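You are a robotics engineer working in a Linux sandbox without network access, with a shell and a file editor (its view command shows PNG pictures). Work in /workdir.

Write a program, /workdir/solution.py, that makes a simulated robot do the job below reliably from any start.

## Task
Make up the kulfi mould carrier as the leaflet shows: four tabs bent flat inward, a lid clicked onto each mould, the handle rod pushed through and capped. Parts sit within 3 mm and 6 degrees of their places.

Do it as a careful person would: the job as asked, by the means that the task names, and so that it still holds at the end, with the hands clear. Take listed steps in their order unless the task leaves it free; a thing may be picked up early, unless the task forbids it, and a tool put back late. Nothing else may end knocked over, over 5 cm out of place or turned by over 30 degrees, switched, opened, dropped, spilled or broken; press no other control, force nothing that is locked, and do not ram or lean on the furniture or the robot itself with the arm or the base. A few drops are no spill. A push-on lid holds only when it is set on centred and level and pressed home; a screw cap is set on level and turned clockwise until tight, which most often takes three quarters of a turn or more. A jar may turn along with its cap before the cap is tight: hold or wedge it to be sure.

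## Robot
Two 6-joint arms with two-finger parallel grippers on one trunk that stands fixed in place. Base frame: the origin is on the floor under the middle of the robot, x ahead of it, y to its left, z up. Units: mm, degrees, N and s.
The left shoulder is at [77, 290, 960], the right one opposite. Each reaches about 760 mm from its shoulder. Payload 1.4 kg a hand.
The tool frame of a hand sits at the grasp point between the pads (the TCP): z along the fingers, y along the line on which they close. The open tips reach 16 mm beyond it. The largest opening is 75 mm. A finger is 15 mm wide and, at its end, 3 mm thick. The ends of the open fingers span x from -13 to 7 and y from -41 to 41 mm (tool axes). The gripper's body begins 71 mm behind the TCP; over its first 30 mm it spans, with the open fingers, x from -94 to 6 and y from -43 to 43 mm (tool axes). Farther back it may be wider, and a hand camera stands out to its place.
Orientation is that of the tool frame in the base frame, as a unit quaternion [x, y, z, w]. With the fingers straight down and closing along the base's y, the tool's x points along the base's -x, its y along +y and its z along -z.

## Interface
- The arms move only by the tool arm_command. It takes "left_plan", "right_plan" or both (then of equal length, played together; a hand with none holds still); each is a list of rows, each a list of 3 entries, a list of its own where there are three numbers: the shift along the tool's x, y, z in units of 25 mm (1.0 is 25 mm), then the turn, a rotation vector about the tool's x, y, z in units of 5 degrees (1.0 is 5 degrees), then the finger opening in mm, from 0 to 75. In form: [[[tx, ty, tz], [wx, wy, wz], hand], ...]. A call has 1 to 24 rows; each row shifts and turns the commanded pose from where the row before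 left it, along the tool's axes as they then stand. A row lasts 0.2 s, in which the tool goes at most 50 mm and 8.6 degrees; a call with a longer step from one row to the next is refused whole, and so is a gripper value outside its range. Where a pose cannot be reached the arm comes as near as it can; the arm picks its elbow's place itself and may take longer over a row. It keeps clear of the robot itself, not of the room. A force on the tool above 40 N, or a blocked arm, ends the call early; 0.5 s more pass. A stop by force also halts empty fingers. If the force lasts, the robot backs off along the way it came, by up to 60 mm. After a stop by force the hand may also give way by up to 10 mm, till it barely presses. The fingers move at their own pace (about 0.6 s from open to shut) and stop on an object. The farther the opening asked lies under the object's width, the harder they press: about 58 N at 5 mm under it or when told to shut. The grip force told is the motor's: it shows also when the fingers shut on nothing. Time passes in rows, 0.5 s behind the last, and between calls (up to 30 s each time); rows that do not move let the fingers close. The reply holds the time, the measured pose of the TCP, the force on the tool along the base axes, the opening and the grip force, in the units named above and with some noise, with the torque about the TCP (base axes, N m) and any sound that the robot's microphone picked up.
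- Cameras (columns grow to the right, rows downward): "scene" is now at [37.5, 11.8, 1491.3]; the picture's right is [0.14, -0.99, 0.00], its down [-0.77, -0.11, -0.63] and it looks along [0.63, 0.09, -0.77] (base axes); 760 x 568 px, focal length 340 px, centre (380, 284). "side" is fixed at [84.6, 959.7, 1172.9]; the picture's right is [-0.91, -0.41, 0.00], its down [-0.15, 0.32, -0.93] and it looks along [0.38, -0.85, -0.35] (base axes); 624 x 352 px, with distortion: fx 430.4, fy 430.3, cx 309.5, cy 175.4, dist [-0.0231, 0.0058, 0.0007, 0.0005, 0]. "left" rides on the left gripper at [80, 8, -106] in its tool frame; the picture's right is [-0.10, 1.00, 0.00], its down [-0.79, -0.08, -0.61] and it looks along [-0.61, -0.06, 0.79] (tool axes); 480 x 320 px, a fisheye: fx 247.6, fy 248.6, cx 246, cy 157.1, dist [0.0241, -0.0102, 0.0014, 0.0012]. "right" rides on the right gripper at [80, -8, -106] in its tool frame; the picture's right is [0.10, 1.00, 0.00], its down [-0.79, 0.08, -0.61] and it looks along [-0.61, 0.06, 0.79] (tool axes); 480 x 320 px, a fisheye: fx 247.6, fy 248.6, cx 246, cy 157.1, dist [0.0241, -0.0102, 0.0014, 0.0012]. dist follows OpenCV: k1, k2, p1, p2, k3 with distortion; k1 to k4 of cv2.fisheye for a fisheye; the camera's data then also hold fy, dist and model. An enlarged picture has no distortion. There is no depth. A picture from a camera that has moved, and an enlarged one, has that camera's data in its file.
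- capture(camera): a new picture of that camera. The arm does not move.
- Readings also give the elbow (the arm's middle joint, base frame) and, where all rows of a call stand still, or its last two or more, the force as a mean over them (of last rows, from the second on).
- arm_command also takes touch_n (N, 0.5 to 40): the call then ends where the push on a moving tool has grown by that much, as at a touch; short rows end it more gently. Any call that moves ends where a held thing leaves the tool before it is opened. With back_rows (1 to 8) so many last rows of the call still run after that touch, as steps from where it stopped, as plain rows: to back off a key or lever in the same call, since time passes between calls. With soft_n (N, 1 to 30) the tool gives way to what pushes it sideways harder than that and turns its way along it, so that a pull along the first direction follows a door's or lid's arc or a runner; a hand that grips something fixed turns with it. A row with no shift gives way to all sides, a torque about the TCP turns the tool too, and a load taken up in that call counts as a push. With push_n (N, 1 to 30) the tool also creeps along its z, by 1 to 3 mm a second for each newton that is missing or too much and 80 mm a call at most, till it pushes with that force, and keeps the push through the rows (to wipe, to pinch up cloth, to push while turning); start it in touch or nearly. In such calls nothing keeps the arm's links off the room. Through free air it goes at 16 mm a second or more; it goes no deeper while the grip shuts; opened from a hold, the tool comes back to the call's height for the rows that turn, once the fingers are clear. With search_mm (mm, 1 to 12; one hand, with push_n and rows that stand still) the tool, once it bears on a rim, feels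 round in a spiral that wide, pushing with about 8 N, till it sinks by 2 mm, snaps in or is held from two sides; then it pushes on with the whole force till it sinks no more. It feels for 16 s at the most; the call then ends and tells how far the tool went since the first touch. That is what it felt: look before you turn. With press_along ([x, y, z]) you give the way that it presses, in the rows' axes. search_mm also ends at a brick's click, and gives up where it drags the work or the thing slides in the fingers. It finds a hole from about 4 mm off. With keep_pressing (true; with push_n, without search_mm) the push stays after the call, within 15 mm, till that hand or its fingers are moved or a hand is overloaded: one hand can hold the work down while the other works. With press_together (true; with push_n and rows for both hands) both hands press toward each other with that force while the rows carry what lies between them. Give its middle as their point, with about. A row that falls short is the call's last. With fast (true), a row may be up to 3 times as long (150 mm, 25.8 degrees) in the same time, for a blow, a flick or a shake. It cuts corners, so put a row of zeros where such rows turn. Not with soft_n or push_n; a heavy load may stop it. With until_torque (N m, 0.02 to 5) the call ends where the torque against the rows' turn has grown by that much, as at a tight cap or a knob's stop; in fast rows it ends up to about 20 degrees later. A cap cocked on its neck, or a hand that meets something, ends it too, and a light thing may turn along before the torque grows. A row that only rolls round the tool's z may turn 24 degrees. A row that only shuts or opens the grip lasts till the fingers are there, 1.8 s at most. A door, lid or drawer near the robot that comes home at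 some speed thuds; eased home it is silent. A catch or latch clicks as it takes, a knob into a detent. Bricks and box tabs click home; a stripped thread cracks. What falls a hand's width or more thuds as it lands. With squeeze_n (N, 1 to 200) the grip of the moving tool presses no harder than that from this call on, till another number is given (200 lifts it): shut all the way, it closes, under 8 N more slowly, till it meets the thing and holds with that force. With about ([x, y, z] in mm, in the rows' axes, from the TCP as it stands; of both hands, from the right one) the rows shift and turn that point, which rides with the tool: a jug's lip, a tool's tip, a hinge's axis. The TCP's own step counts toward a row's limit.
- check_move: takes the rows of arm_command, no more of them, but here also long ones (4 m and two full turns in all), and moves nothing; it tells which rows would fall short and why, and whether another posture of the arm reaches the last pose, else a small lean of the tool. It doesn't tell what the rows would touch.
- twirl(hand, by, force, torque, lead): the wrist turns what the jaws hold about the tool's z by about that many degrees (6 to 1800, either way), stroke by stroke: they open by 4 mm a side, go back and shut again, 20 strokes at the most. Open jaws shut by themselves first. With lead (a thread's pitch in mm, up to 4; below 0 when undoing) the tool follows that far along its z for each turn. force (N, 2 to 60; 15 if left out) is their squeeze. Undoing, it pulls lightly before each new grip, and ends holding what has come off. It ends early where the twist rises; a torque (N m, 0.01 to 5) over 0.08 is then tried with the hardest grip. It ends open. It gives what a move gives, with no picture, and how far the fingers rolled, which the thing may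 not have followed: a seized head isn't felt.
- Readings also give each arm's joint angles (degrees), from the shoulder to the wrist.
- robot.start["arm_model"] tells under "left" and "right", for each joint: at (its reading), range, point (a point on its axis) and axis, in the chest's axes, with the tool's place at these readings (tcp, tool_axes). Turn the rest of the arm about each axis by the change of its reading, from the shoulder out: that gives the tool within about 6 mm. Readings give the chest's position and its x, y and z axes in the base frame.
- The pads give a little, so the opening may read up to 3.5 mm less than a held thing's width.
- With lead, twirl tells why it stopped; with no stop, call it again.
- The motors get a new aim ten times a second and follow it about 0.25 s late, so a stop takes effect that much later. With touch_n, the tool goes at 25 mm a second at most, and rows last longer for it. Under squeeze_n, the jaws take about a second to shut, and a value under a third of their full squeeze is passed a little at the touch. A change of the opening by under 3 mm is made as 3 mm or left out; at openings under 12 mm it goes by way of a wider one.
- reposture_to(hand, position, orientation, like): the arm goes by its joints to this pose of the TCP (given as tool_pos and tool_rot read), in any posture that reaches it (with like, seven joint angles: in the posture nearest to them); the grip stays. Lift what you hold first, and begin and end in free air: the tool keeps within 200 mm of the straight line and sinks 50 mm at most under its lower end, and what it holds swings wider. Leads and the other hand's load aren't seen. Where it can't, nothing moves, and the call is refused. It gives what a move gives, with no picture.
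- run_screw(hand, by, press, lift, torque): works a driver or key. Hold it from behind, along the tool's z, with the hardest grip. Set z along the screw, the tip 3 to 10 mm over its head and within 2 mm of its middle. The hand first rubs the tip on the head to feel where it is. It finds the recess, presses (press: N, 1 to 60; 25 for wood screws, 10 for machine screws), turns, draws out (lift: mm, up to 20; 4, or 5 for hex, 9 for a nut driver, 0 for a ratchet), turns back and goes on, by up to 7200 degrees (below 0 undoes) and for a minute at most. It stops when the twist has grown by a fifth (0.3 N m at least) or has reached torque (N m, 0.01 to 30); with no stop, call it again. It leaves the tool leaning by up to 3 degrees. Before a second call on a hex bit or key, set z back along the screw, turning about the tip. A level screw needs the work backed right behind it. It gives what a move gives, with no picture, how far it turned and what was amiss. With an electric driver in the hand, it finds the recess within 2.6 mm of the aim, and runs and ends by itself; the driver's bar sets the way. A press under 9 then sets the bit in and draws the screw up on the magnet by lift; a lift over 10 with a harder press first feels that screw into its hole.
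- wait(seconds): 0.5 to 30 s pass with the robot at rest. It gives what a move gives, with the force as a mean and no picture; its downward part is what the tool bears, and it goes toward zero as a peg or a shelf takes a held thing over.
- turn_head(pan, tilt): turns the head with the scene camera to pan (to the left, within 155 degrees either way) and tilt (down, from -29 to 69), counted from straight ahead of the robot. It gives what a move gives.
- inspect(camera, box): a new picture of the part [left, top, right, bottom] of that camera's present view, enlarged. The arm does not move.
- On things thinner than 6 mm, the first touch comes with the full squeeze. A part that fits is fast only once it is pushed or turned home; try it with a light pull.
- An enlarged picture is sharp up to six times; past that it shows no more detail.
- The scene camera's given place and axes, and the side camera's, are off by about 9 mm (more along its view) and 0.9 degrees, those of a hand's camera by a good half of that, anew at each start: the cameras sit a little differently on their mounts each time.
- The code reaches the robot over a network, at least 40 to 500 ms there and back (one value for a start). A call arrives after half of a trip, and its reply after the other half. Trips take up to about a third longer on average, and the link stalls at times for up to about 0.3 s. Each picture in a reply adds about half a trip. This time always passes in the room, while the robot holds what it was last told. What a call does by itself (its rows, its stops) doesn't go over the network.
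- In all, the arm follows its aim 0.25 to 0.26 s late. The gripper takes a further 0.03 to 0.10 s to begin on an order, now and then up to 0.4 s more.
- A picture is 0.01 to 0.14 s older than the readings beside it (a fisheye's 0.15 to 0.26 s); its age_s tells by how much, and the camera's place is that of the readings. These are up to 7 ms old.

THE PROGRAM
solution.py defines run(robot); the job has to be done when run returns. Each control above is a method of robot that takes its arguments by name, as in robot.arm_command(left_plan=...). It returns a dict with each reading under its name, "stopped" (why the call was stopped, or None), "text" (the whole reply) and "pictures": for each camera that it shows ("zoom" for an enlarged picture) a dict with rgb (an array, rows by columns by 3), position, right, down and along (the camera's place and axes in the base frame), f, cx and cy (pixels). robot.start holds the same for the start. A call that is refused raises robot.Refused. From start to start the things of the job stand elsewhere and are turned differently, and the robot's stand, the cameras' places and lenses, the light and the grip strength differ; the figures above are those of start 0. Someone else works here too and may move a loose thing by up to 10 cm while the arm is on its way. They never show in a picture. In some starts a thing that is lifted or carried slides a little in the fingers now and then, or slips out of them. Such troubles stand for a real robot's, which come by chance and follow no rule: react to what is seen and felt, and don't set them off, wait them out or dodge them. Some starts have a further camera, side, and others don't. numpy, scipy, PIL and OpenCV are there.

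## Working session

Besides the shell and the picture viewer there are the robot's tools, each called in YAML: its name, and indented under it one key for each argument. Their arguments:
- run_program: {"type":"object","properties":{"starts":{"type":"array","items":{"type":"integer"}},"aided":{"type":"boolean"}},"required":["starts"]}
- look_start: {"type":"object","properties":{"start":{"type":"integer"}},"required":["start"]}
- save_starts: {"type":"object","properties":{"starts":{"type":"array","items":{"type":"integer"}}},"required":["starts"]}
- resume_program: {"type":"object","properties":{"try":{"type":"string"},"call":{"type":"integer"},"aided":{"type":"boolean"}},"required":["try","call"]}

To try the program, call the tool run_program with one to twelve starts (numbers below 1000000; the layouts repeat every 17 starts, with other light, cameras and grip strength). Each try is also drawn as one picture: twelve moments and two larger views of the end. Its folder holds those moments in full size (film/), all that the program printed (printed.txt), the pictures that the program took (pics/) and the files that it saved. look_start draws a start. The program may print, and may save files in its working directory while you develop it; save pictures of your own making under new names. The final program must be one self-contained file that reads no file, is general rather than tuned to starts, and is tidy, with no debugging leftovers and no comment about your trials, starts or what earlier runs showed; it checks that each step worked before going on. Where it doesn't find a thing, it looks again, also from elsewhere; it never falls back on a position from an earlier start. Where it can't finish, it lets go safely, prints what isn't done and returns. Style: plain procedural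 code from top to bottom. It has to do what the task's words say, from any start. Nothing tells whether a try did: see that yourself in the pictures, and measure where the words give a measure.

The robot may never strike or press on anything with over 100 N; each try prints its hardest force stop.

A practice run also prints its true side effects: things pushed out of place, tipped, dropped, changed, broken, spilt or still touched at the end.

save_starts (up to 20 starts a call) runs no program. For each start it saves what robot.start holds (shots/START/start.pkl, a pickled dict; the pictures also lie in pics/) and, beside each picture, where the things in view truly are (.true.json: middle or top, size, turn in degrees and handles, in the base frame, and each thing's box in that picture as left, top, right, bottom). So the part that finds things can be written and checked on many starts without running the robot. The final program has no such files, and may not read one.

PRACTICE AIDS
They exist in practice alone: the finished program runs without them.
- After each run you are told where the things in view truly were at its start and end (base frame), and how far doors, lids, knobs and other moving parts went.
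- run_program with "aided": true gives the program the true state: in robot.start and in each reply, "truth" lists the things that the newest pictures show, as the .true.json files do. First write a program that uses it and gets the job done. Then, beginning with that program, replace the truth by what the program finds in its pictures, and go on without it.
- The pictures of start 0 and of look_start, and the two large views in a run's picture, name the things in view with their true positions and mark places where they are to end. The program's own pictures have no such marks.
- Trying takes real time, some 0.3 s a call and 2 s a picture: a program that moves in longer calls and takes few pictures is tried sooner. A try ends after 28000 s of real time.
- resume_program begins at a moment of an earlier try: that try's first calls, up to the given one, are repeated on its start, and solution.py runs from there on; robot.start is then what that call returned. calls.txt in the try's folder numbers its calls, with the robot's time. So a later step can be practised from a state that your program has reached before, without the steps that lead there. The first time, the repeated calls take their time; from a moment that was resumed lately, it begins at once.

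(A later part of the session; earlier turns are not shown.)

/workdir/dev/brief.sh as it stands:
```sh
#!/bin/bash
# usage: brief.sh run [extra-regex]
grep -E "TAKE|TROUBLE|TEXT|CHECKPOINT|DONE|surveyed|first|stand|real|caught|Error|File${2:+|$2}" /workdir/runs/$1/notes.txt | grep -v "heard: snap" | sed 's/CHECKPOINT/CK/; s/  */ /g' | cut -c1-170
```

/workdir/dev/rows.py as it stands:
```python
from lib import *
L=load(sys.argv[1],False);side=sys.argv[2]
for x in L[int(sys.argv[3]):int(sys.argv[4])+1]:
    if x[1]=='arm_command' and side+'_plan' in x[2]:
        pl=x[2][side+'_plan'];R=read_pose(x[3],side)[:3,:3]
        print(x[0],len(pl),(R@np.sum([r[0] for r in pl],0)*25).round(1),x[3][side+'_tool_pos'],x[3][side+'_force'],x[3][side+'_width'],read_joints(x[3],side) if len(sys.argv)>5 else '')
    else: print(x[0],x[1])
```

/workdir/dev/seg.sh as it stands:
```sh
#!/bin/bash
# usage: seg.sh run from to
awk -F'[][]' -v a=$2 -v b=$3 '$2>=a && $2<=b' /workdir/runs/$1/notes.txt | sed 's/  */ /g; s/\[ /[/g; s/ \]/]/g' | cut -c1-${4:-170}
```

run_program:
  starts: [24,28,29,20,22,25,26,27,31,32,50,47]

```text
start 24: the program ran to its end; ended at 1812 s after 859 calls; force stops 0; side effects: none; picture: runs/028_start24/film.png
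truly, at the start (base frame, mm): carrier pan middle [508.0, 155.0, 786.0], turned -80.0 degrees; hole plate middle [566.0, 542.0, 819.0], turned 88.0 degrees; kulfi mould middle [691.0, -129.0, 803.0], turned 16.0 degrees; kulfi mould middle [495.0, -205.0, 803.0], turned 102.0 degrees; kulfi mould middle [666.0, -215.0, 803.0], turned -168.0 degrees; kulfi mould middle [634.0, 0.0, 803.0], turned -51.0 degrees; kulfi mould middle [616.0, -288.0, 803.0], turned 74.0 degrees; kulfi mould middle [617.0, -124.0, 809.0], turned -99.0 degrees; handle rod middle [439.0, 469.0, 780.0], turned -176.0 degrees; mould lid middle [370.0, -31.0, 766.0], turned -5.0 degrees; mould lid middle [391.0, -122.0, 766.0], turned -123.0 degrees; mould lid middle [423.0, -246.0, 766.0], turned 72.0 degrees; mould lid middle [457.0, -20.0, 766.0], turned 51.0 degrees; mould lid middle [376.0, 73.0, 766.0], turned -51.0 degrees; mould lid middle [527.0, -287.0, 766.0], turned 39.0 degrees; rod cap middle [564.0, 327.0, 768.0], turned -40.0 degrees
truly, at the end (base frame, mm): carrier pan middle [407.0, 134.0, 786.0], turned -91.0 degrees; hole plate middle [408.0, 134.0, 858.0], turned 89.0 degrees; kulfi mould middle [374.0, 77.0, 805.0], turned 43.0 degrees; kulfi mould middle [442.0, 192.0, 805.0], turned 142.0 degrees; kulfi mould middle [376.0, 192.0, 805.0], turned -127.0 degrees; kulfi mould middle [441.0, 74.0, 805.0], turned -34.0 degrees; kulfi mould middle [376.0, 134.0, 805.0], turned 137.0 degrees; kulfi mould middle [441.0, 132.0, 805.0], turned -80.0 degrees; handle rod middle [409.0, 138.0, 894.0], turned 179.0 degrees; mould lid middle [441.0, 74.0, 845.0], turned 108.0 degrees; mould lid middle [442.0, 192.0, 845.0], turned -106.0 degrees; mould lid middle [376.0, 192.0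, 845.0], turned 112.0 degrees; mould lid middle [374.0, 77.0, 845.0], turned 44.0 degrees; mould lid middle [441.0, 132.0, 845.0], turned -47.0 degrees; mould lid middle [376.0, 134.0, 845.0], turned 101.0 degrees; rod cap middle [380.0, -88.0, 768.0], turned -83.0 degrees
Taking stock, because the lid is not where it was.
Taking stock, because a pose is out of the left arm's reach.
Taking stock, because a pose is out of the left arm's reach.
Taking stock, because a pose is out of the left arm's reach.
Taking stock, because a pose is out of the left arm's reach.
Taking stock, because a pose is out of the left arm's reach.
Taking stock, because a pose is out of the left arm's reach.
Taking stock, because a pose is out of the left arm's reach.
Taking stock, because a pose is out of the left arm's reach.
Taking stock, because a pose is out of the left arm's reach.
Taking stock, because a pose is out of the left arm's reach.
Taking stock, because a pose is out of the left arm's reach.
Taking stock, because a pose is out of the left arm's reach.
Taking stock, because a pose is out of the left arm's reach.
Taking stock, because a pose is out of the left arm's reach.
Taking stock, because a pose is out of the left arm's reach.
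Not done: cap clicked on (0 of 1).

start 28: the program ran to its end; ended at 1236 s after 602 calls; force stops 0; side effects: none; picture: runs/028_start28/film.png
truly, at the start (base frame, mm): carrier pan middle [533.0, 183.0, 786.0], turned 85.0 degrees; hole plate middle [561.0, 440.0, 824.0], turned -90.0 degrees; kulfi mould middle [694.0, -108.0, 803.0], turned 26.0 degrees; kulfi mould middle [477.0, -136.0, 803.0], turned 64.0 degrees; kulfi mould middle [639.0, -295.0, 803.0], turned -152.0 degrees; kulfi mould middle [488.0, 20.0, 803.0], turned 137.0 degrees; kulfi mould middle [686.0, -218.0, 803.0], turned 58.0 degrees; kulfi mould middle [550.0, -267.0, 803.0], turned 108.0 degrees; handle rod middle [444.0, 437.0, 780.0], turned -173.0 degrees; mould lid middle [403.0, 163.0, 766.0], turned -174.0 degrees; mould lid middle [405.0, 85.0, 766.0], turned -42.0 degrees; mould lid middle [362.0, -229.0, 766.0], turned -31.0 degrees; mould lid middle [403.0, -33.0, 766.0], turned -121.0 degrees; mould lid middle [463.0, -235.0, 766.0], turned 56.0 degrees; mould lid middle [384.0, -146.0, 766.0], turned 11.0 degrees; rod cap middle [410.0, 258.0, 768.0], turned -117.0 degrees
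truly, at the end (base frame, mm): carrier pan middle [407.0, 88.0, 786.0], turned 90.0 degrees; hole plate middle [408.0, 87.0, 858.0], turned -90.0 degrees; kulfi mould middle [374.0, 30.0, 805.0], turned 56.0 degrees; kulfi mould middle [441.0, 146.0, 805.0], turned 98.0 degrees; kulfi mould middle [373.0, 85.0, 805.0], turned -87.0 degrees; kulfi mould middle [440.0, 86.0, 805.0], turned 146.0 degrees; kulfi mould middle [440.0, 29.0, 805.0], turned 41.0 degrees; kulfi mould middle [375.0, 146.0, 805.0], turned 167.0 degrees; handle rod middle [408.0, 88.0, 894.0], turned 180.0 degrees; mould lid middle [441.0, 146.0, 845.0], turned 169.0 degrees; mould lid middle [373.0, 85.0, 845.0], turned -36.0 degrees; mould lid middle [375.0, 146.0, 845.0], turned 10.0 degrees; mould lid middle [374.0, 30.0, 845.0], turned -91.0 degrees; mould lid middle [440.0, 29.0, 845.0], turned 87.0 degrees; mould lid middle [440.0, 86.0, 845.0], turned 30.0 degrees; rod cap middle [408.0, -34.0, 894.0], turned -180.0 degrees
The carrier is made up.

start 29: the program ran to its end; ended at 1316 s after 613 calls; force stops 0; side effects: none; picture: runs/028_start29/film.png
truly, at the start (base frame, mm): carrier pan middle [535.0, 235.0, 786.0], turned 100.0 degrees; hole plate middle [538.0, 511.0, 819.0], turned 83.0 degrees; kulfi mould middle [692.0, -101.0, 803.0], turned -124.0 degrees; kulfi mould middle [506.0, -272.0, 803.0], turned -91.0 degrees; kulfi mould middle [686.0, -225.0, 803.0], turned -168.0 degrees; kulfi mould middle [404.0, 118.0, 803.0], turned 113.0 degrees; kulfi mould middle [553.0, -188.0, 809.0], turned -174.0 degrees; kulfi mould middle [406.0, -314.0, 803.0], turned -141.0 degrees; handle rod middle [392.0, 436.0, 780.0], turned -169.0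 degrees; mould lid middle [354.0, 33.0, 766.0], turned -135.0 degrees; mould lid middle [446.0, -101.0, 766.0], turned -118.0 degrees; mould lid middle [402.0, -218.0, 766.0], turned -69.0 degrees; mould lid middle [464.0, 33.0, 766.0], turned -175.0 degrees; mould lid middle [572.0, 24.0, 766.0], turned -81.0 degrees; mould lid middle [479.0, -174.0, 766.0], turned -96.0 degrees; rod cap middle [381.0, 180.0, 768.0], turned -54.0 degrees
truly, at the end (base frame, mm): carrier pan middle [393.0, 95.0, 786.0], turned 90.0 degrees; hole plate middle [392.0, 94.0, 858.0], turned 90.0 degrees; kulfi mould middle [359.0, 37.0, 805.0], turned -96.0 degrees; kulfi mould middle [360.0, 154.0, 806.0], turned -36.0 degrees; kulfi mould middle [424.0, 36.0, 805.0], turned -176.0 degrees; kulfi mould middle [425.0, 153.0, 806.0], turned 117.0 degrees; kulfi mould middle [426.0, 95.0, 806.0], turned -146.0 degrees; kulfi mould middle [358.0, 95.0, 805.0], turned -79.0 degrees; handle rod middle [391.0, 95.0, 894.0], turned 180.0 degrees; mould lid middle [425.0, 153.0, 845.0], turned -159.0 degrees; mould lid middle [426.0, 95.0, 845.0], turned -102.0 degrees; mould lid middle [360.0, 153.0, 845.0], turned -24.0 degrees; mould lid middle [424.0, 36.0, 845.0], turned -147.0 degrees; mould lid middle [359.0, 37.0, 845.0], turned -75.0 degrees; mould lid middle [358.0, 95.0, 845.0], turned -52.0 degrees; rod cap middle [390.0, -27.0, 894.0], turned 0.0 degrees
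The carrier is made up.

start 20: the program ran to its end; ended at 1020 s after 584 calls; force stops 0; side effects: kulfi pan on the floor; kulfi plate on the floor; kulfi mould0 on the floor; kulfi mould1 on the floor; kulfi mould3 on the floor; kulfi mould4 on the floor; picture: runs/028_start20/film.png
truly, at the start (base frame, mm): carrier pan middle [526.0, 191.0, 786.0], turned -100.0 degrees; hole plate middle [561.0, 518.0, 822.0], turned 88.0 degrees; kulfi mould middle [533.0, 44.0, 803.0], turned -174.0 degrees; kulfi mould middle [685.0, -182.0, 803.0], turned 99.0 degrees; kulfi mould middle [495.0, -239.0, 803.0], turned 176.0 degrees; kulfi mould middle [373.0, 147.0, 803.0], turned -30.0 degrees; kulfi mould middle [604.0, 41.0, 803.0], turned 103.0 degrees; kulfi mould middle [694.0, -98.0, 803.0], turned -20.0 degrees; handle rod middle [432.0, 458.0, 780.0], turned 174.0 degrees; mould lid middle [390.0, 66.0, 766.0], turned -105.0 degrees; mould lid middle [379.0, -86.0, 766.0], turned -84.0 degrees; mould lid middle [384.0, -183.0, 766.0], turned -68.0 degrees; mould lid middle [392.0, -13.0, 766.0], turned -86.0 degrees; mould lid middle [467.0, -77.0, 766.0], turned -104.0 degrees; mould lid middle [473.0, -167.0, 766.0], turned -97.0 degrees; rod cap middle [356.0, 529.0, 768.0], turned -49.0 degrees
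truly, at the end (base frame, mm): carrier pan middle [297.0, 262.0, 61.0], turned -43.0 degrees; hole plate middle [252.0, 207.0, 63.0], turned 137.0 degrees; kulfi mould middle [235.0, 269.0, 27.0], turned 148.0 degrees; kulfi mould middle [265.0, 174.0, 46.0], turned 87.0 degrees; kulfi mould middle [180.0, 121.0, 62.0], turned -90.0 degrees; kulfi mould middle [186.0, 266.0, 18.0], turned 132.0 degrees; kulfi mould middle [368.0, -52.0, 18.0], turned -4.0 degrees; kulfi mould middle [267.0, 69.0, 39.0], turned 63.0 degrees; handle rod middle [430.0, 459.0, 780.0], turned 173.0 degrees; mould lid middle [364.0, -13.0, 23.0], turned -171.0 degrees; mould lid middle [162.0, 236.0, 23.0], turned -13.0 degrees; mould lid middle [222.0, 232.0, 23.0], turned -21.0 degrees; mould lid middle [242.0, 56.0, 66.0], turned -50.0 degrees; mould lid middle [219.0, 120.0, 66.0], turned -82.0 degrees; mould lid middle [265.0, 174.0, 6.0], turned -64.0 degrees; rod cap middle [356.0, 529.0, 768.0], turned -49.0 degrees
Taking stock, because the lid is not where it was.
Taking stock, because the carrier is not to be seen.
Taking stock, because the carrier is not to be seen.
Taking stock, because the carrier is not to be seen.
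Taking stock, because row 1 steps farther than a row can; nothing moved.
Taking stock, because row 1 steps farther than a row can; nothing moved.
Taking stock, because row 1 steps farther than a row can; nothing moved.
Taking stock, because row 1 steps farther than a row can; nothing moved.
Taking stock, because row 1 steps farther than a row can; nothing moved.
Taking stock, because row 1 steps farther than a row can; nothing moved.
Taking stock, because row 1 steps farther than a row can; nothing moved.
Taking stock, because row 1 steps farther than a row can; nothing moved.
Taking stock, because row 1 steps farther than a row can; nothing moved.
Taking stock, because row 1 steps farther than a row can; nothing moved.
Taking stock, because row 1 steps farther than a row can; nothing moved.
Taking stock, because row 1 steps farther than a row can; nothing moved.
The hands are not clear yet, because row 1 steps farther than a row can; nothing moved.
The hands are not clear yet, because row 1 steps farther than a row can; nothing moved.
The hands are not clear yet, because row 1 steps farther than a row can; nothing moved.
Not done: rod through the eyes (0 of 1); cap clicked on (0 of 1).

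start 22: the program ran to its end; ended at 1336 s after 804 calls; force stops 0; side effects: none; picture: runs/028_start22/film.png
truly, at the start (base frame, mm): carrier pan middle [454.0, 237.0, 786.0], turned -179.0 degrees; hole plate middle [544.0, 580.0, 824.0], turned -96.0 degrees; kulfi mould middle [586.0, 110.0, 803.0], turned -26.0 degrees; kulfi mould middle [699.0, -55.0, 803.0], turned -88.0 degrees; kulfi mould middle [691.0, 57.0, 803.0], turned -139.0 degrees; kulfi mould middle [475.0, 124.0, 803.0], turned -34.0 degrees; kulfi mould middle [588.0, -159.0, 803.0], turned 74.0 degrees; kulfi mould middle [395.0, -219.0, 803.0], turned -93.0 degrees; handle rod middle [384.0, 495.0, 780.0], turned -172.0 degrees; mould lid middle [395.0, 55.0, 766.0], turned -90.0 degrees; mould lid middle [395.0, -23.0, 766.0], turned 117.0 degrees; mould lid middle [377.0, -93.0, 766.0], turned 90.0 degrees; mould lid middle [468.0, 27.0, 766.0], turned -92.0 degrees; mould lid middle [352.0, 125.0, 766.0], turned -20.0 degrees; mould lid middle [451.0, -139.0, 766.0], turned -112.0 degrees; rod cap middle [602.0, 301.0, 768.0], turned 22.0 degrees
truly, at the end (base frame, mm): carrier pan middle [410.0, 116.0, 786.0], turned -92.0 degrees; hole plate middle [411.0, 115.0, 858.0], turned -92.0 degrees; kulfi mould middle [381.0, 175.0, 805.0], turned -19.0 degrees; kulfi mould middle [374.0, 57.0, 805.0], turned -69.0 degrees; kulfi mould middle [442.0, 55.0, 805.0], turned -120.0 degrees; kulfi mould middle [445.0, 173.0, 805.0], turned -31.0 degrees; kulfi mould middle [378.0, 117.0, 806.0], turned 114.0 degrees; kulfi mould middle [443.0, 114.0, 805.0], turned -67.0 degrees; handle rod middle [412.0, 134.0, 860.0], turned 143.0 degrees; mould lid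 middle [443.0, 114.0, 845.0], turned -108.0 degrees; mould lid middle [374.0, 57.0, 845.0], turned 99.0 degrees; mould lid middle [445.0, 173.0, 845.0], turned 93.0 degrees; mould lid middle [378.0, 117.0, 845.0], turned -79.0 degrees; mould lid middle [442.0, 55.0, 845.0], turned -37.0 degrees; mould lid middle [381.0, 175.0, 845.0], turned -83.0 degrees; rod cap middle [371.0, -67.0, 768.0], turned -27.0 degrees
Taking stock, because a pose is out of the left arm's reach.
Taking stock, because the rod is not where it was.
Taking stock, because the rod is not where it was.
Taking stock, because the rod is not where it was.
Taking stock, because the rod is not where it was.
Taking stock, because the rod is not where it was.
Taking stock, because the rod is not where it was.
Taking stock, because the rod is not where it was.
Taking stock, because the rod is not where it was.
Taking stock, because the rod is not where it was.
Taking stock, because the rod is not where it was.
Taking stock, because the rod is not where it was.
Taking stock, because the rod is not where it was.
Taking stock, because the rod is not where it was.
Taking stock, because the rod is not where it was.
Taking stock, because the rod is not where it was.
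Not done: rod through the eyes (0 of 1); cap clicked on (0 of 1).

start 25: the program ran to its end; ended at 1220 s after 605 calls; force stops 0; side effects: none; picture: runs/028_start25/film.png
truly, at the start (base frame, mm): carrier pan middle [533.0, 205.0, 786.0], turned 92.0 degrees; hole plate middle [537.0, 450.0, 824.0], turned -91.0 degrees; kulfi mould middle [502.0, -20.0, 803.0], turned -125.0 degrees; kulfi mould middle [689.0, 53.0, 803.0], turned -103.0 degrees; kulfi mould middle [678.0, -17.0, 803.0], turned 150.0 degrees; kulfi mould middle [488.0, -94.0, 803.0], turned 71.0 degrees; kulfi mould middle [690.0, -128.0, 803.0], turned 89.0 degrees; kulfi mould middle [505.0, -180.0, 803.0], turned -143.0 degrees; handle rod middle [409.0, 522.0, 780.0], turned 178.0 degrees; mould lid middle [403.0, -224.0, 766.0], turned 5.0 degrees; mould lid middle [392.0, 88.0, 766.0], turned -159.0 degrees; mould lid middle [414.0, -29.0, 766.0], turned -95.0 degrees; mould lid middle [471.0, 55.0, 766.0], turned -90.0 degrees; mould lid middle [399.0, 339.0, 766.0], turned 118.0 degrees; mould lid middle [608.0, -184.0, 766.0], turned -76.0 degrees; rod cap middle [413.0, 215.0, 768.0], turned -26.0 degrees
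truly, at the end (base frame, mm): carrier pan middle [423.0, 119.0, 786.0], turned 90.0 degrees; hole plate middle [424.0, 120.0, 858.0], turned -90.0 degrees; kulfi mould middle [456.0, 120.0, 805.0], turned -118.0 degrees; kulfi mould middle [457.0, 61.0, 805.0], turned -84.0 degrees; kulfi mould middle [392.0, 61.0, 805.0], turned 167.0 degrees; kulfi mould middle [457.0, 178.0, 805.0], turned 103.0 degrees; kulfi mould middle [391.0, 118.0, 806.0], turned 132.0 degrees; kulfi mould middle [392.0, 178.0, 805.0], turned -99.0 degrees; handle rod middle [424.0, 122.0, 894.0], turned 180.0 degrees; mould lid middle [456.0, 120.0, 845.0], turned 35.0 degrees; mould lid middle [392.0, 178.0, 845.0], turned -151.0 degrees; mould lid middle [392.0, 61.0, 845.0], turned -113.0 degrees; mould lid middle [457.0, 61.0, 845.0], turned -94.0 degrees; mould lid middle [457.0, 178.0, 845.0], turned 79.0 degrees; mould lid middle [391.0, 119.0, 845.0], turned -9.0 degrees; rod cap middle [424.0, 0.0, 894.0], turned 0.0 degrees
The carrier is made up.

start 26: the program ran to its end; ended at 1183 s after 675 calls; force stops 0; side effects: none; picture: runs/028_start26/film.png
truly, at the start (base frame, mm): carrier pan middle [530.0, 240.0, 786.0], turned -89.0 degrees; hole plate middle [534.0, 596.0, 821.0], turned -89.0 degrees; kulfi mould middle [412.0, 136.0, 803.0], turned -11.0 degrees; kulfi mould middle [600.0, 88.0, 803.0], turned -101.0 degrees; kulfi mould middle [627.0, -161.0, 803.0], turned 89.0 degrees; kulfi mould middle [474.0, -104.0, 803.0], turned 95.0 degrees; kulfi mould middle [693.0, 87.0, 803.0], turned 24.0 degrees; kulfi mould middle [687.0, -28.0, 803.0], turned 132.0 degrees; handle rod middle [416.0, 495.0, 780.0], turned 171.0 degrees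; mould lid middle [353.0, 66.0, 766.0], turned 92.0 degrees; mould lid middle [465.0, 54.0, 766.0], turned 0.0 degrees; mould lid middle [366.0, -12.0, 766.0], turned -112.0 degrees; mould lid middle [427.0, -219.0, 766.0], turned 144.0 degrees; mould lid middle [442.0, -39.0, 766.0], turned 171.0 degrees; mould lid middle [558.0, -169.0, 766.0], turned -159.0 degrees; rod cap middle [433.0, 273.0, 768.0], turned 55.0 degrees
truly, at the end (base frame, mm): carrier pan middle [400.0, 123.0, 786.0], turned -89.0 degrees; hole plate middle [400.0, 123.0, 858.0], turned -90.0 degrees; kulfi mould middle [365.0, 181.0, 805.0], turned 11.0 degrees; kulfi mould middle [433.0, 65.0, 805.0], turned -125.0 degrees; kulfi mould middle [431.0, 182.0, 806.0], turned 132.0 degrees; kulfi mould middle [432.0, 123.0, 805.0], turned 114.0 degrees; kulfi mould middle [366.0, 63.0, 805.0], turned 42.0 degrees; kulfi mould middle [366.0, 122.0, 805.0], turned 164.0 degrees; handle rod middle [399.0, 124.0, 894.0], turned 180.0 degrees; mould lid middle [366.0, 122.0, 845.0], turned 101.0 degrees; mould lid middle [432.0, 123.0, 845.0], turned -2.0 degrees; mould lid middle [432.0, 182.0, 845.0], turned -118.0 degrees; mould lid middle [365.0, 181.0, 845.0], turned -171.0 degrees; mould lid middle [366.0, 63.0, 845.0], turned 153.0 degrees; mould lid middle [433.0, 65.0, 845.0], turned -122.0 degrees; rod cap middle [399.0, 2.0, 894.0], turned 0.0 degrees
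The carrier is made up.

start 27: the program ran to its end; ended at 1266 s after 706 calls; force stops 0; side effects: none; picture: runs/028_start27/film.png
truly, at the start (base frame, mm): carrier pan middle [515.0, 200.0, 786.0], turned -90.0 degrees; hole plate middle [534.0, 464.0, 824.0], turned -81.0 degrees; kulfi mould middle [387.0, 135.0, 803.0], turned 118.0 degrees; kulfi mould middle [473.0, -193.0, 803.0], turned 151.0 degrees; kulfi mould middle [468.0, 9.0, 803.0], turned -106.0 degrees; kulfi mould middle [688.0, -68.0, 803.0], turned -4.0 degrees; kulfi mould middle [596.0, -226.0, 803.0], turned 64.0 degrees; kulfi mould middle [681.0, 26.0, 803.0], turned 35.0 degrees; handle rod middle [414.0, 507.0, 780.0], turned -179.0 degrees; mould lid middle [383.0, 53.0, 766.0], turned -97.0 degrees; mould lid middle [380.0, -124.0, 766.0], turned 82.0 degrees; mould lid middle [400.0, -205.0, 766.0], turned 116.0 degrees; mould lid middle [576.0, 59.0, 766.0], turned 92.0 degrees; mould lid middle [693.0, -149.0, 766.0], turned 82.0 degrees; mould lid middle [461.0, -103.0, 766.0], turned -139.0 degrees; rod cap middle [359.0, 373.0, 768.0], turned -179.0 degrees
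truly, at the end (base frame, mm): carrier pan middle [396.0, 90.0, 786.0], turned -90.0 degrees; hole plate middle [395.0, 89.0, 858.0], turned -90.0 degrees; kulfi mould middle [428.0, 148.0, 805.0], turned 127.0 degrees; kulfi mould middle [362.0, 149.0, 805.0], turned -167.0 degrees; kulfi mould middle [427.0, 87.0, 805.0], turned -98.0 degrees; kulfi mould middle [362.0, 89.0, 805.0], turned 25.0 degrees; kulfi mould middle [426.0, 31.0, 805.0], turned 105.0 degrees; kulfi mould middle [361.0, 30.0, 805.0], turned 53.0 degrees; handle rod middle [414.0, 507.0, 780.0], turned -179.0 degrees; mould lid middle [362.0, 149.0, 845.0], turned -85.0 degrees; mould lid middle [428.0, 148.0, 845.0], turned 100.0 degrees; mould lid middle [426.0, 31.0, 845.0], turned 146.0 degrees; mould lid middle [362.0, 89.0, 845.0], turned 98.0 degrees; mould lid middle [693.0, -149.0, 766.0], turned 82.0 degrees; mould lid middle [427.0, 87.0, 845.0], turned -123.0 degrees; rod cap middle [359.0, 373.0, 768.0], turned -179.0 degrees
Taking stock, because the lid is not where it was.
Taking stock, because the lid is not where it was.
Taking stock, because the lid is not where it was.
Taking stock, because the lid is not where it was.
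Taking stock, because the lid is not where it was.
Taking stock, because the lid is not where it was.
Taking stock, because the lid is not where it was.
Taking stock, because the lid is not where it was.
Taking stock, because the lid is not where it was.
Taking stock, because the lid is not where it was.
Taking stock, because the lid is not where it was.
Taking stock, because the lid is not where it was.
Taking stock, because the lid is not where it was.
Taking stock, because the lid is not where it was.
Taking stock, because the lid is not where it was.
Taking stock, because the lid is not where it was.
Not done: lids clicked on (5 of 6); rod through the eyes (0 of 1); cap clicked on (0 of 1).

start 31: the program ran to its end; ended at 1639 s after 874 calls; force stops 0; side effects: none; picture: runs/028_start31/film.png
truly, at the start (base frame, mm): carrier pan middle [508.0, 211.0, 786.0], turned -95.0 degrees; hole plate middle [493.0, 506.0, 824.0], turned -88.0 degrees; kulfi mould middle [514.0, -253.0, 803.0], turned -177.0 degrees; kulfi mould middle [651.0, -49.0, 803.0], turned 10.0 degrees; kulfi mould middle [492.0, 58.0, 803.0], turned 145.0 degrees; kulfi mould middle [585.0, 46.0, 803.0], turned -109.0 degrees; kulfi mould middle [503.0, -75.0, 809.0], turned -90.0 degrees; kulfi mould middle [633.0, -129.0, 803.0], turned 163.0 degrees; handle rod middle [373.0, 397.0, 780.0], turned -168.0 degrees; mould lid middle [340.0, 85.0, 766.0], turned 45.0 degrees; mould lid middle [386.0, 207.0, 766.0], turned 115.0 degrees; mould lid middle [336.0, -172.0, 766.0], turned -79.0 degrees; mould lid middle [361.0, -1.0, 766.0], turned 132.0 degrees; mould lid middle [412.0, -91.0, 766.0], turned -154.0 degrees; mould lid middle [417.0, -190.0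, 766.0], turned -163.0 degrees; rod cap middle [361.0, 640.0, 768.0], turned 67.0 degrees
truly, at the end (base frame, mm): carrier pan middle [446.0, 144.0, 786.0], turned -90.0 degrees; hole plate middle [446.0, 146.0, 858.0], turned -90.0 degrees; kulfi mould middle [416.0, 88.0, 807.0], turned -105.0 degrees; kulfi mould middle [413.0, 143.0, 806.0], turned 43.0 degrees; kulfi mould middle [481.0, 87.0, 806.0], turned 166.0 degrees; kulfi mould middle [479.0, 202.0, 805.0], turned -66.0 degrees; kulfi mould middle [414.0, 202.0, 806.0], turned -60.0 degrees; kulfi mould middle [480.0, 145.0, 806.0], turned -162.0 degrees; handle rod middle [445.0, 154.0, 816.0], turned -9.0 degrees; mould lid middle [480.0, 145.0, 845.0], turned 4.0 degrees; mould lid middle [413.0, 144.0, 845.0], turned 108.0 degrees; mould lid middle [414.0, 202.0, 845.0], turned -36.0 degrees; mould lid middle [479.0, 202.0, 845.0], turned 174.0 degrees; mould lid middle [400.0, 87.0, 843.0], turned 163.0 degrees; mould lid middle [480.0, 87.0, 845.0], turned -156.0 degrees; rod cap middle [359.0, -46.0, 768.0], turned -17.0 degrees
Taking stock, because the fingers missed the lid.
Taking stock, because the cap does not click onto the rod.
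Taking stock, because a mould is missing.
Taking stock, because a mould is missing.
Taking stock, because the mould is not where it was.
Taking stock, because a mould is missing.
Taking stock, because the mould is not where it was.
Taking stock, because a mould is missing.
Taking stock, because the mould is not where it was.
Taking stock, because a mould is missing.
Taking stock, because a mould is missing.
Taking stock, because a mould is missing.
Taking stock, because a mould is missing.
Taking stock, because no way to bring a mould to the carrier.
Taking stock, because a mould is missing.
Taking stock, because a mould is missing.
Not done: moulds in the holes (5 of 6); lids clicked on (5 of 6); rod through the eyes (0 of 1); cap clicked on (0 of 1).

start 32: the program ran to its end; ended at 1128 s after 610 calls; force stops 0; side effects: none; picture: runs/028_start32/film.png
truly, at the start (base frame, mm): carrier pan middle [537.0, 260.0, 786.0], turned -105.0 degrees; hole plate middle [526.0, 510.0, 824.0], turned -92.0 degrees; kulfi mould middle [610.0, 98.0, 803.0], turned -35.0 degrees; kulfi mould middle [691.0, -170.0, 803.0], turned -175.0 degrees; kulfi mould middle [459.0, -199.0, 803.0], turned -7.0 degrees; kulfi mould middle [522.0, 103.0, 803.0], turned 19.0 degrees; kulfi mould middle [595.0, -182.0, 803.0], turned -81.0 degrees; kulfi mould middle [504.0, -128.0, 803.0], turned 163.0 degrees; handle rod middle [420.0, 566.0, 780.0], turned 177.0 degrees; mould lid middle [366.0, 74.0, 766.0], turned -160.0 degrees; mould lid middle [401.0, -39.0, 766.0], turned -85.0 degrees; mould lid middle [413.0, -113.0, 766.0], turned -74.0 degrees; mould lid middle [446.0, 61.0, 766.0], turned -179.0 degrees; mould lid middle [469.0, -34.0,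 766.0], turned -87.0 degrees; mould lid middle [388.0, -202.0, 766.0], turned 34.0 degrees; rod cap middle [391.0, 238.0, 768.0], turned -5.0 degrees
truly, at the end (base frame, mm): carrier pan middle [396.0, 136.0, 786.0], turned -89.0 degrees; hole plate middle [396.0, 136.0, 858.0], turned -89.0 degrees; kulfi mould middle [361.0, 193.0, 805.0], turned -26.0 degrees; kulfi mould middle [362.0, 77.0, 806.0], turned -157.0 degrees; kulfi mould middle [428.0, 135.0, 805.0], turned 22.0 degrees; kulfi mould middle [427.0, 194.0, 805.0], turned 30.0 degrees; kulfi mould middle [362.0, 134.0, 806.0], turned -25.0 degrees; kulfi mould middle [430.0, 77.0, 805.0], turned -167.0 degrees; handle rod middle [396.0, 138.0, 894.0], turned -179.0 degrees; mould lid middle [428.0, 135.0, 845.0], turned -165.0 degrees; mould lid middle [361.0, 193.0, 845.0], turned -163.0 degrees; mould lid middle [427.0, 194.0, 845.0], turned -53.0 degrees; mould lid middle [430.0, 77.0, 845.0], turned 177.0 degrees; mould lid middle [362.0, 134.0, 845.0], turned -69.0 degrees; mould lid middle [362.0, 77.0, 845.0], turned 89.0 degrees; rod cap middle [398.0, 16.0, 894.0], turned 1.0 degrees
The carrier is made up.

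start 50: the program ran to its end; ended at 1251 s after 582 calls; force stops 0; side effects: none; picture: runs/028_start50/film.png
truly, at the start (base frame, mm): carrier pan middle [537.0, 57.0, 786.0], turned -90.0 degrees; hole plate middle [555.0, 330.0, 824.0], turned -90.0 degrees; kulfi mould middle [689.0, -279.0, 803.0], turned -143.0 degrees; kulfi mould middle [494.0, -386.0, 803.0], turned -154.0 degrees; kulfi mould middle [472.0, -108.0, 803.0], turned -180.0 degrees; kulfi mould middle [564.0, -93.0, 803.0], turned 146.0 degrees; kulfi mould middle [695.0, -138.0, 803.0], turned -88.0 degrees; kulfi mould middle [398.0, -411.0, 803.0], turned 24.0 degrees; handle rod middle [438.0, 363.0, 780.0], turned 171.0 degrees; mould lid middle [388.0, -138.0, 766.0], turned 177.0 degrees; mould lid middle [386.0, -218.0, 766.0], turned -71.0 degrees; mould lid middle [392.0, -329.0, 766.0], turned -86.0 degrees; mould lid middle [401.0, 56.0, 766.0], turned -146.0 degrees; mould lid middle [481.0, -220.0, 766.0], turned -91.0 degrees; mould lid middle [479.0, -286.0, 766.0], turned -9.0 degrees; rod cap middle [362.0, 337.0, 768.0], turned 128.0 degrees
truly, at the end (base frame, mm): carrier pan middle [386.0, 89.0, 786.0], turned -91.0 degrees; hole plate middle [385.0, 88.0, 858.0], turned -91.0 degrees; kulfi mould middle [352.0, 89.0, 805.0], turned -91.0 degrees; kulfi mould middle [353.0, 148.0, 806.0], turned -90.0 degrees; kulfi mould middle [420.0, 147.0, 805.0], turned -150.0 degrees; kulfi mould middle [418.0, 87.0, 805.0], turned 160.0 degrees; kulfi mould middle [351.0, 31.0, 805.0], turned -63.0 degrees; kulfi mould middle [416.0, 30.0, 805.0], turned 99.0 degrees; handle rod middle [386.0, 89.0, 894.0], turned 179.0 degrees; mould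 lid middle [353.0, 147.0, 845.0], turned -155.0 degrees; mould lid middle [418.0, 87.0, 845.0], turned -41.0 degrees; mould lid middle [416.0, 30.0, 845.0], turned -21.0 degrees; mould lid middle [420.0, 147.0, 845.0], turned -137.0 degrees; mould lid middle [351.0, 31.0, 845.0], turned -26.0 degrees; mould lid middle [352.0, 89.0, 845.0], turned 42.0 degrees; rod cap middle [385.0, -32.0, 894.0], turned -1.0 degrees
The carrier is made up.

start 47: the program ran to its end; ended at 1566 s after 770 calls; force stops 4, the hardest at 40 N; side effects: none; picture: runs/028_start47/film.png
truly, at the start (base frame, mm): carrier pan middle [495.0, 205.0, 786.0], turned -92.0 degrees; hole plate middle [549.0, 505.0, 824.0], turned 90.0 degrees; kulfi mould middle [376.0, 194.0, 803.0], turned -130.0 degrees; kulfi mould middle [669.0, -54.0, 803.0], turned 125.0 degrees; kulfi mould middle [600.0, 68.0, 803.0], turned 111.0 degrees; kulfi mould middle [381.0, 126.0, 803.0], turned 162.0 degrees; kulfi mould middle [591.0, -226.0, 803.0], turned 101.0 degrees; kulfi mould middle [673.0, -224.0, 803.0], turned -95.0 degrees; handle rod middle [416.0, 464.0, 780.0], turned 180.0 degrees; mould lid middle [416.0, -121.0, 766.0], turned -5.0 degrees; mould lid middle [465.0, -208.0, 766.0], turned -7.0 degrees; mould lid middle [404.0, 2.0, 766.0], turned 172.0 degrees; mould lid middle [360.0, 298.0, 766.0], turned 94.0 degrees; mould lid middle [711.0, 81.0, 766.0], turned 168.0 degrees; mould lid middle [390.0, -220.0, 766.0], turned -64.0 degrees; rod cap middle [352.0, 522.0, 768.0], turned -102.0 degrees
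truly, at the end (base frame, mm): carrier pan middle [386.0, 96.0, 786.0], turned -90.0 degrees; hole plate middle [385.0, 95.0, 858.0], turned 90.0 degrees; kulfi mould middle [417.0, 154.0, 805.0], turned -135.0 degrees; kulfi mould middle [350.0, 36.0, 806.0], turned 147.0 degrees; kulfi mould middle [417.0, 35.0, 805.0], turned 77.0 degrees; kulfi mould middle [353.0, 155.0, 805.0], turned 170.0 degrees; kulfi mould middle [417.0, 94.0, 805.0], turned 130.0 degrees; kulfi mould middle [353.0, 95.0, 806.0], turned -42.0 degrees; handle rod middle [416.0, 464.0, 780.0], turned 180.0 degrees; mould lid middle [353.0, 95.0, 845.0], turned 10.0 degrees; mould lid middle [417.0, 94.0, 845.0], turned 37.0 degrees; mould lid middle [353.0, 155.0, 845.0], turned -170.0 degrees; mould lid middle [417.0, 154.0, 845.0], turned 52.0 degrees; mould lid middle [716.0, 81.0, 766.0], turned 167.0 degrees; mould lid middle [417.0, 35.0, 845.0], turned -23.0 degrees; rod cap middle [352.0, 522.0, 768.0], turned -102.0 degrees
Taking stock, because the lid is not where it was.
Taking stock, because the lid is not where it was.
Taking stock, because the lid is not where it was.
Taking stock, because the left arm was stopped: stopped in row 19 (left hand): the force on the tool passed its limit at 40 N (the readings are from after the stop); the commanded pose is now the measured one.
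Taking stock, because the lid is not where it was.
Taking stock, because the lid is not where it was.
Taking stock, because the lid is not where it was.
Taking stock, because the lid is not where it was.
Taking stock, because the lid is not where it was.
Taking stock, because the lid is not where it was.
Taking stock, because the lid is not where it was.
Taking stock, because the lid is not where it was.
Taking stock, because the lid is not where it was.
Taking stock, because the left arm was stopped: stopped in row 18 (left hand): the force on the tool passed its limit at 40 N (the readings are from after the stop); the commanded pose is now the measured one.
Taking stock, because the left arm was stopped: stopped in row 19 (left hand): the force on the tool passed its limit at 40 N (the readings are from after the stop); the commanded pose is now the measured one.
Taking stock, because the left arm was stopped: stopped in row 18 (left hand): the force on the tool passed its limit at 40 N (the readings are from after the stop); the commanded pose is now the measured one.
Not done: lids clicked on (5 of 6); rod through the eyes (0 of 1); cap clicked on (0 of 1).
```

```bash
cd /workdir/dev; ./brief.sh 028_start20 | tail -32 | head -22
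```

```text
 File "solution.py", line 2258, in free_hands
 File "solution.py", line 1211, in park_both
 File "solution.py", line 1122, in park
 File "solution.py", line 1113, in travel
 File "solution.py", line 909, in play
 File "solution.py", line 889, in send
 File "solution.py", line 2331, in call
[576] TROUBLE row 1 steps farther than a row can; nothing moved Traceback (most recent call last):
 File "solution.py", line 2297, in run
 File "solution.py", line 2258, in free_hands
 File "solution.py", line 1211, in park_both
 File "solution.py", line 1122, in park
 File "solution.py", line 1113, in travel
 File "solution.py", line 909, in play
 File "solution.py", line 889, in send
 File "solution.py", line 2331, in call
[578] TROUBLE row 1 steps farther than a row can; nothing moved Traceback (most recent call last):
 File "solution.py", line 2297, in run
```

View /workdir/runs/028_start20/film.png

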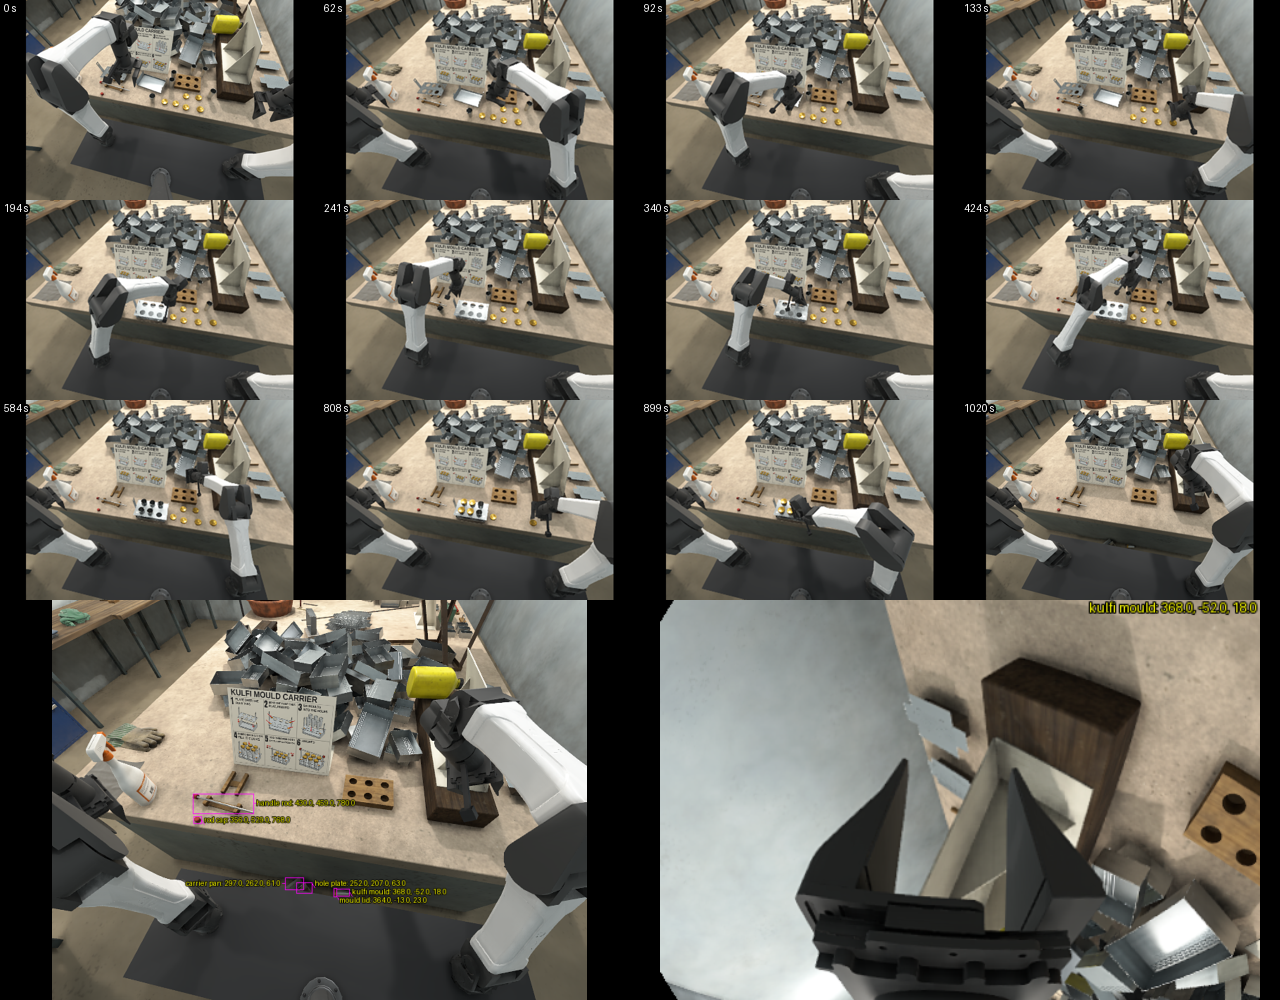

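```bash
cd /workdir/dev; sed -i 's/|Error|File/|Error/' brief.sh; ./brief.sh 028_start20 | grep -v "row 1 steps" | tail -22; ./seg.sh 028_start20 515 560 | grep -v File | head -50; python rows.py 028_start20 right 525 562
```

```text
[401] TROUBLE the lid is not where it was ['wrapped', 'press_lids', 'press_lid', 'take', 'take', 'hover_over']
[407] surveyed {}
[408] CK surveyagain 766.00_199.0_208.5
[408] TAKE right lid [ 469. -166. 760.] tilt 20 merit 6.3 [366. 142. 840.]
[426] TAKE right lid [ 392. -282. 760.] tilt 20 merit 6.6 [432. 85. 840.]
[460] TAKE right lid [388. -12. 760.] tilt 45 merit 3.2 [367. 85. 840.]
[491] TEXT right hand out of reach, approached as far as the arm can: row 7 (row 7: the arm would meet the robot's body; short by 13.0 mm and 2.0 degrees)
[495] TEXT right hand out of reach, approached as far as the arm can: row 24 (row 24: joint 4 at its end (1 is at the shoulder); short by 9.0 mm and 2.0 degrees)
[496] TEXT right hand out of reach, approached as far as the arm can: row 2 (row 2: joint 4 at its end (1 is at the shoulder); short by 26.0 mm and 4.0 degrees)
[500] CK presslids 920.80_198.0_336.3
[500] TAKE left rod [442. 570. 780.] tilt 0 merit 6.5 [395. 238. 896.]
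[515] TEXT right hand out of reach, approached as far as the arm can: row 7 (row 7: the arm would meet the robot's body; short by 26.0 mm and 3.0 degrees)
[518] TROUBLE the carrier is not to be seen ['wrapped', 'push_rod', 'thread_eye', 'find_carrier']
[521] TEXT heard: thud, thud, thud, thud
[523] TEXT right hand out of reach, approached as far as the arm can: row 7 (row 7: joint 4 at its end (1 is at the shoulder); short by 21.0 mm and 4.0 degrees)
[540] TROUBLE the carrier is not to be seen ['wrapped', 'survey_again', 'review', 'find_carrier']
[542] TEXT right hand out of reach, approached as far as the arm can: row 7 (row 7: joint 4 at its end (1 is at the shoulder); short by 7.0 mm and 2.0 degrees)
[543] TEXT right hand out of reach, approached as far as the arm can: row 1 (row 1: joint 4 at its end (1 is at the shoulder); short by 5.0 mm and 1.0 degrees)
[552] TROUBLE the carrier is not to be seen ['wrapped', 'survey_again', 'review', 'find_carrier']
[554] TEXT right hand out of reach, approached as far as the arm can: row 17 (row 17: joint 4 at its end (1 is at the shoulder); short by 8.0 mm and 2.0 degrees)
[555] TEXT right hand out of reach, approached as far as the arm can: row 1 (row 1: joint 4 at its end (1 is at the shoulder); short by 8.0 mm and 2.0 degrees)
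[584] real 1705.8624415397644 ['rod through the eyes (0 of 1)', 'cap clicked on (0 of 1)']
[515] TEXT right hand out of reach, approached as far as the arm can: row 7 (row 7: the arm would meet the robot's body; short by 26.0 mm and 3.0 degrees)
[516] head | plate 0.08/166 [-6.61 -13.09 0. -0. 0. 0.4]
[518] head | plate 0.31/134 [0.44 -0.31 -0.01 0. 0.01 0.25]
[518] TROUBLE the carrier is not to be seen ['wrapped', 'push_rod', 'thread_eye', 'find_carrier']
[521] TEXT heard: thud, thud, thud, thud
[523] TEXT right hand out of reach, approached as far as the arm can: row 7 (row 7: joint 4 at its end (1 is at the shoulder); short by 21.0 mm and 4.0 degrees)
[525] load rod 0.84 [0.45 0.01 -0.19 0.13 1.57 -0.02]
[525] look l 1.00/77 [0.75 -1.29 -1.67 -0.17 -0.01 -0.06]
[527] set down [0.47 1.19 -0.09 0.06 -0.22 -0.07]
[538] head | plate 0.02/182 [4.59 -13.85 -0.01 -0. 0. 0.69]
[540] head | plate 0.09/180 [1.67 -0.47 -0.01 0.01 0. -3.38]
[540] TROUBLE the carrier is not to be seen ['wrapped', 'survey_again', 'review', 'find_carrier']
[542] TEXT right hand out of reach, approached as far as the arm can: row 7 (row 7: joint 4 at its end (1 is at the shoulder); short by 7.0 mm and 2.0 degrees)
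[543] TEXT right hand out of reach, approached as far as the arm can: row 1 (row 1: joint 4 at its end (1 is at the shoulder); short by 5.0 mm and 1.0 degrees)
[550] head | plate 0.02/192 [5.52 -12.47 -0. -0. -0. 0.13]
[552] head | plate 0.15/225 [-1.02 -1.18 -0. 0. 0. 0.86]
[552] TROUBLE the carrier is not to be seen ['wrapped', 'survey_again', 'review', 'find_carrier']
[554] TEXT right hand out of reach, approached as far as the arm can: row 17 (row 17: joint 4 at its end (1 is at the shoulder); short by 8.0 mm and 2.0 degrees)
[555] TEXT right hand out of reach, approached as far as the arm can: row 1 (row 1: joint 4 at its end (1 is at the shoulder); short by 8.0 mm and 2.0 degrees)
[556] TROUBLE row 1 steps farther than a row can; nothing moved Traceback (most recent call last):
[558] TROUBLE row 1 steps farther than a row can; nothing moved Traceback (most recent call last):
[560] TROUBLE row 1 steps farther than a row can; nothing moved Traceback (most recent call last):
525 capture
526 arm_command
527 arm_command
528 arm_command
529 arm_command
530 arm_command
531 arm_command
532 2 [ 0. -0.  0.] [401.2, -441.4, 1115.7] [1.1, 0.9, 0.9] 52.3 
533 2 [ 0. -0.  0.] [401.2, -441.4, 1115.7] [1.7, 0.7, 1.4] 52.3 
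534 inspect
535 inspect
536 inspect
537 2 [ 0. -0.  0.] [401.2, -441.5, 1115.7] [1.2, 0.0, 1.2] 52.3 
538 inspect
539 inspect
540 inspect
541 wait
542 24 [ -46.8 -182.7   54.8] [386.8, -472.0, 1116.9] [-6.2, 1.1, -6.5] 52.3 
543 9 [  3.4 -40.5  25.6] [386.3, -476.1, 1120.5] [-3.2, 0.4, -3.6] 52.3 
544 10 [-123.8  128.9 -184.3] [350.2, -277.6, 976.7] [2.0, 2.3, 1.1] 52.3 
545 2 [0. 0. 0.] [350.1, -277.6, 976.6] [1.5, 1.2, -0.7] 52.3 
546 inspect
547 inspect
548 inspect
549 2 [0. 0. 0.] [350.1, -277.6, 976.6] [0.8, 0.7, 0.5] 52.3 
550 inspect
551 inspect
552 inspect
553 wait
554 24 [ 84.4 -46.  128.3] [404.3, -298.7, 1053.4] [-1.5, -0.3, -1.4] 52.3 
555 23 [92.6 63.3 90.1] [406.7, -299.2, 1054.4] [-2.7, -0.7, -2.0] 52.3 
557 wait
559 wait
561 wait
563 wait
565 wait
567 wait
569 wait
```

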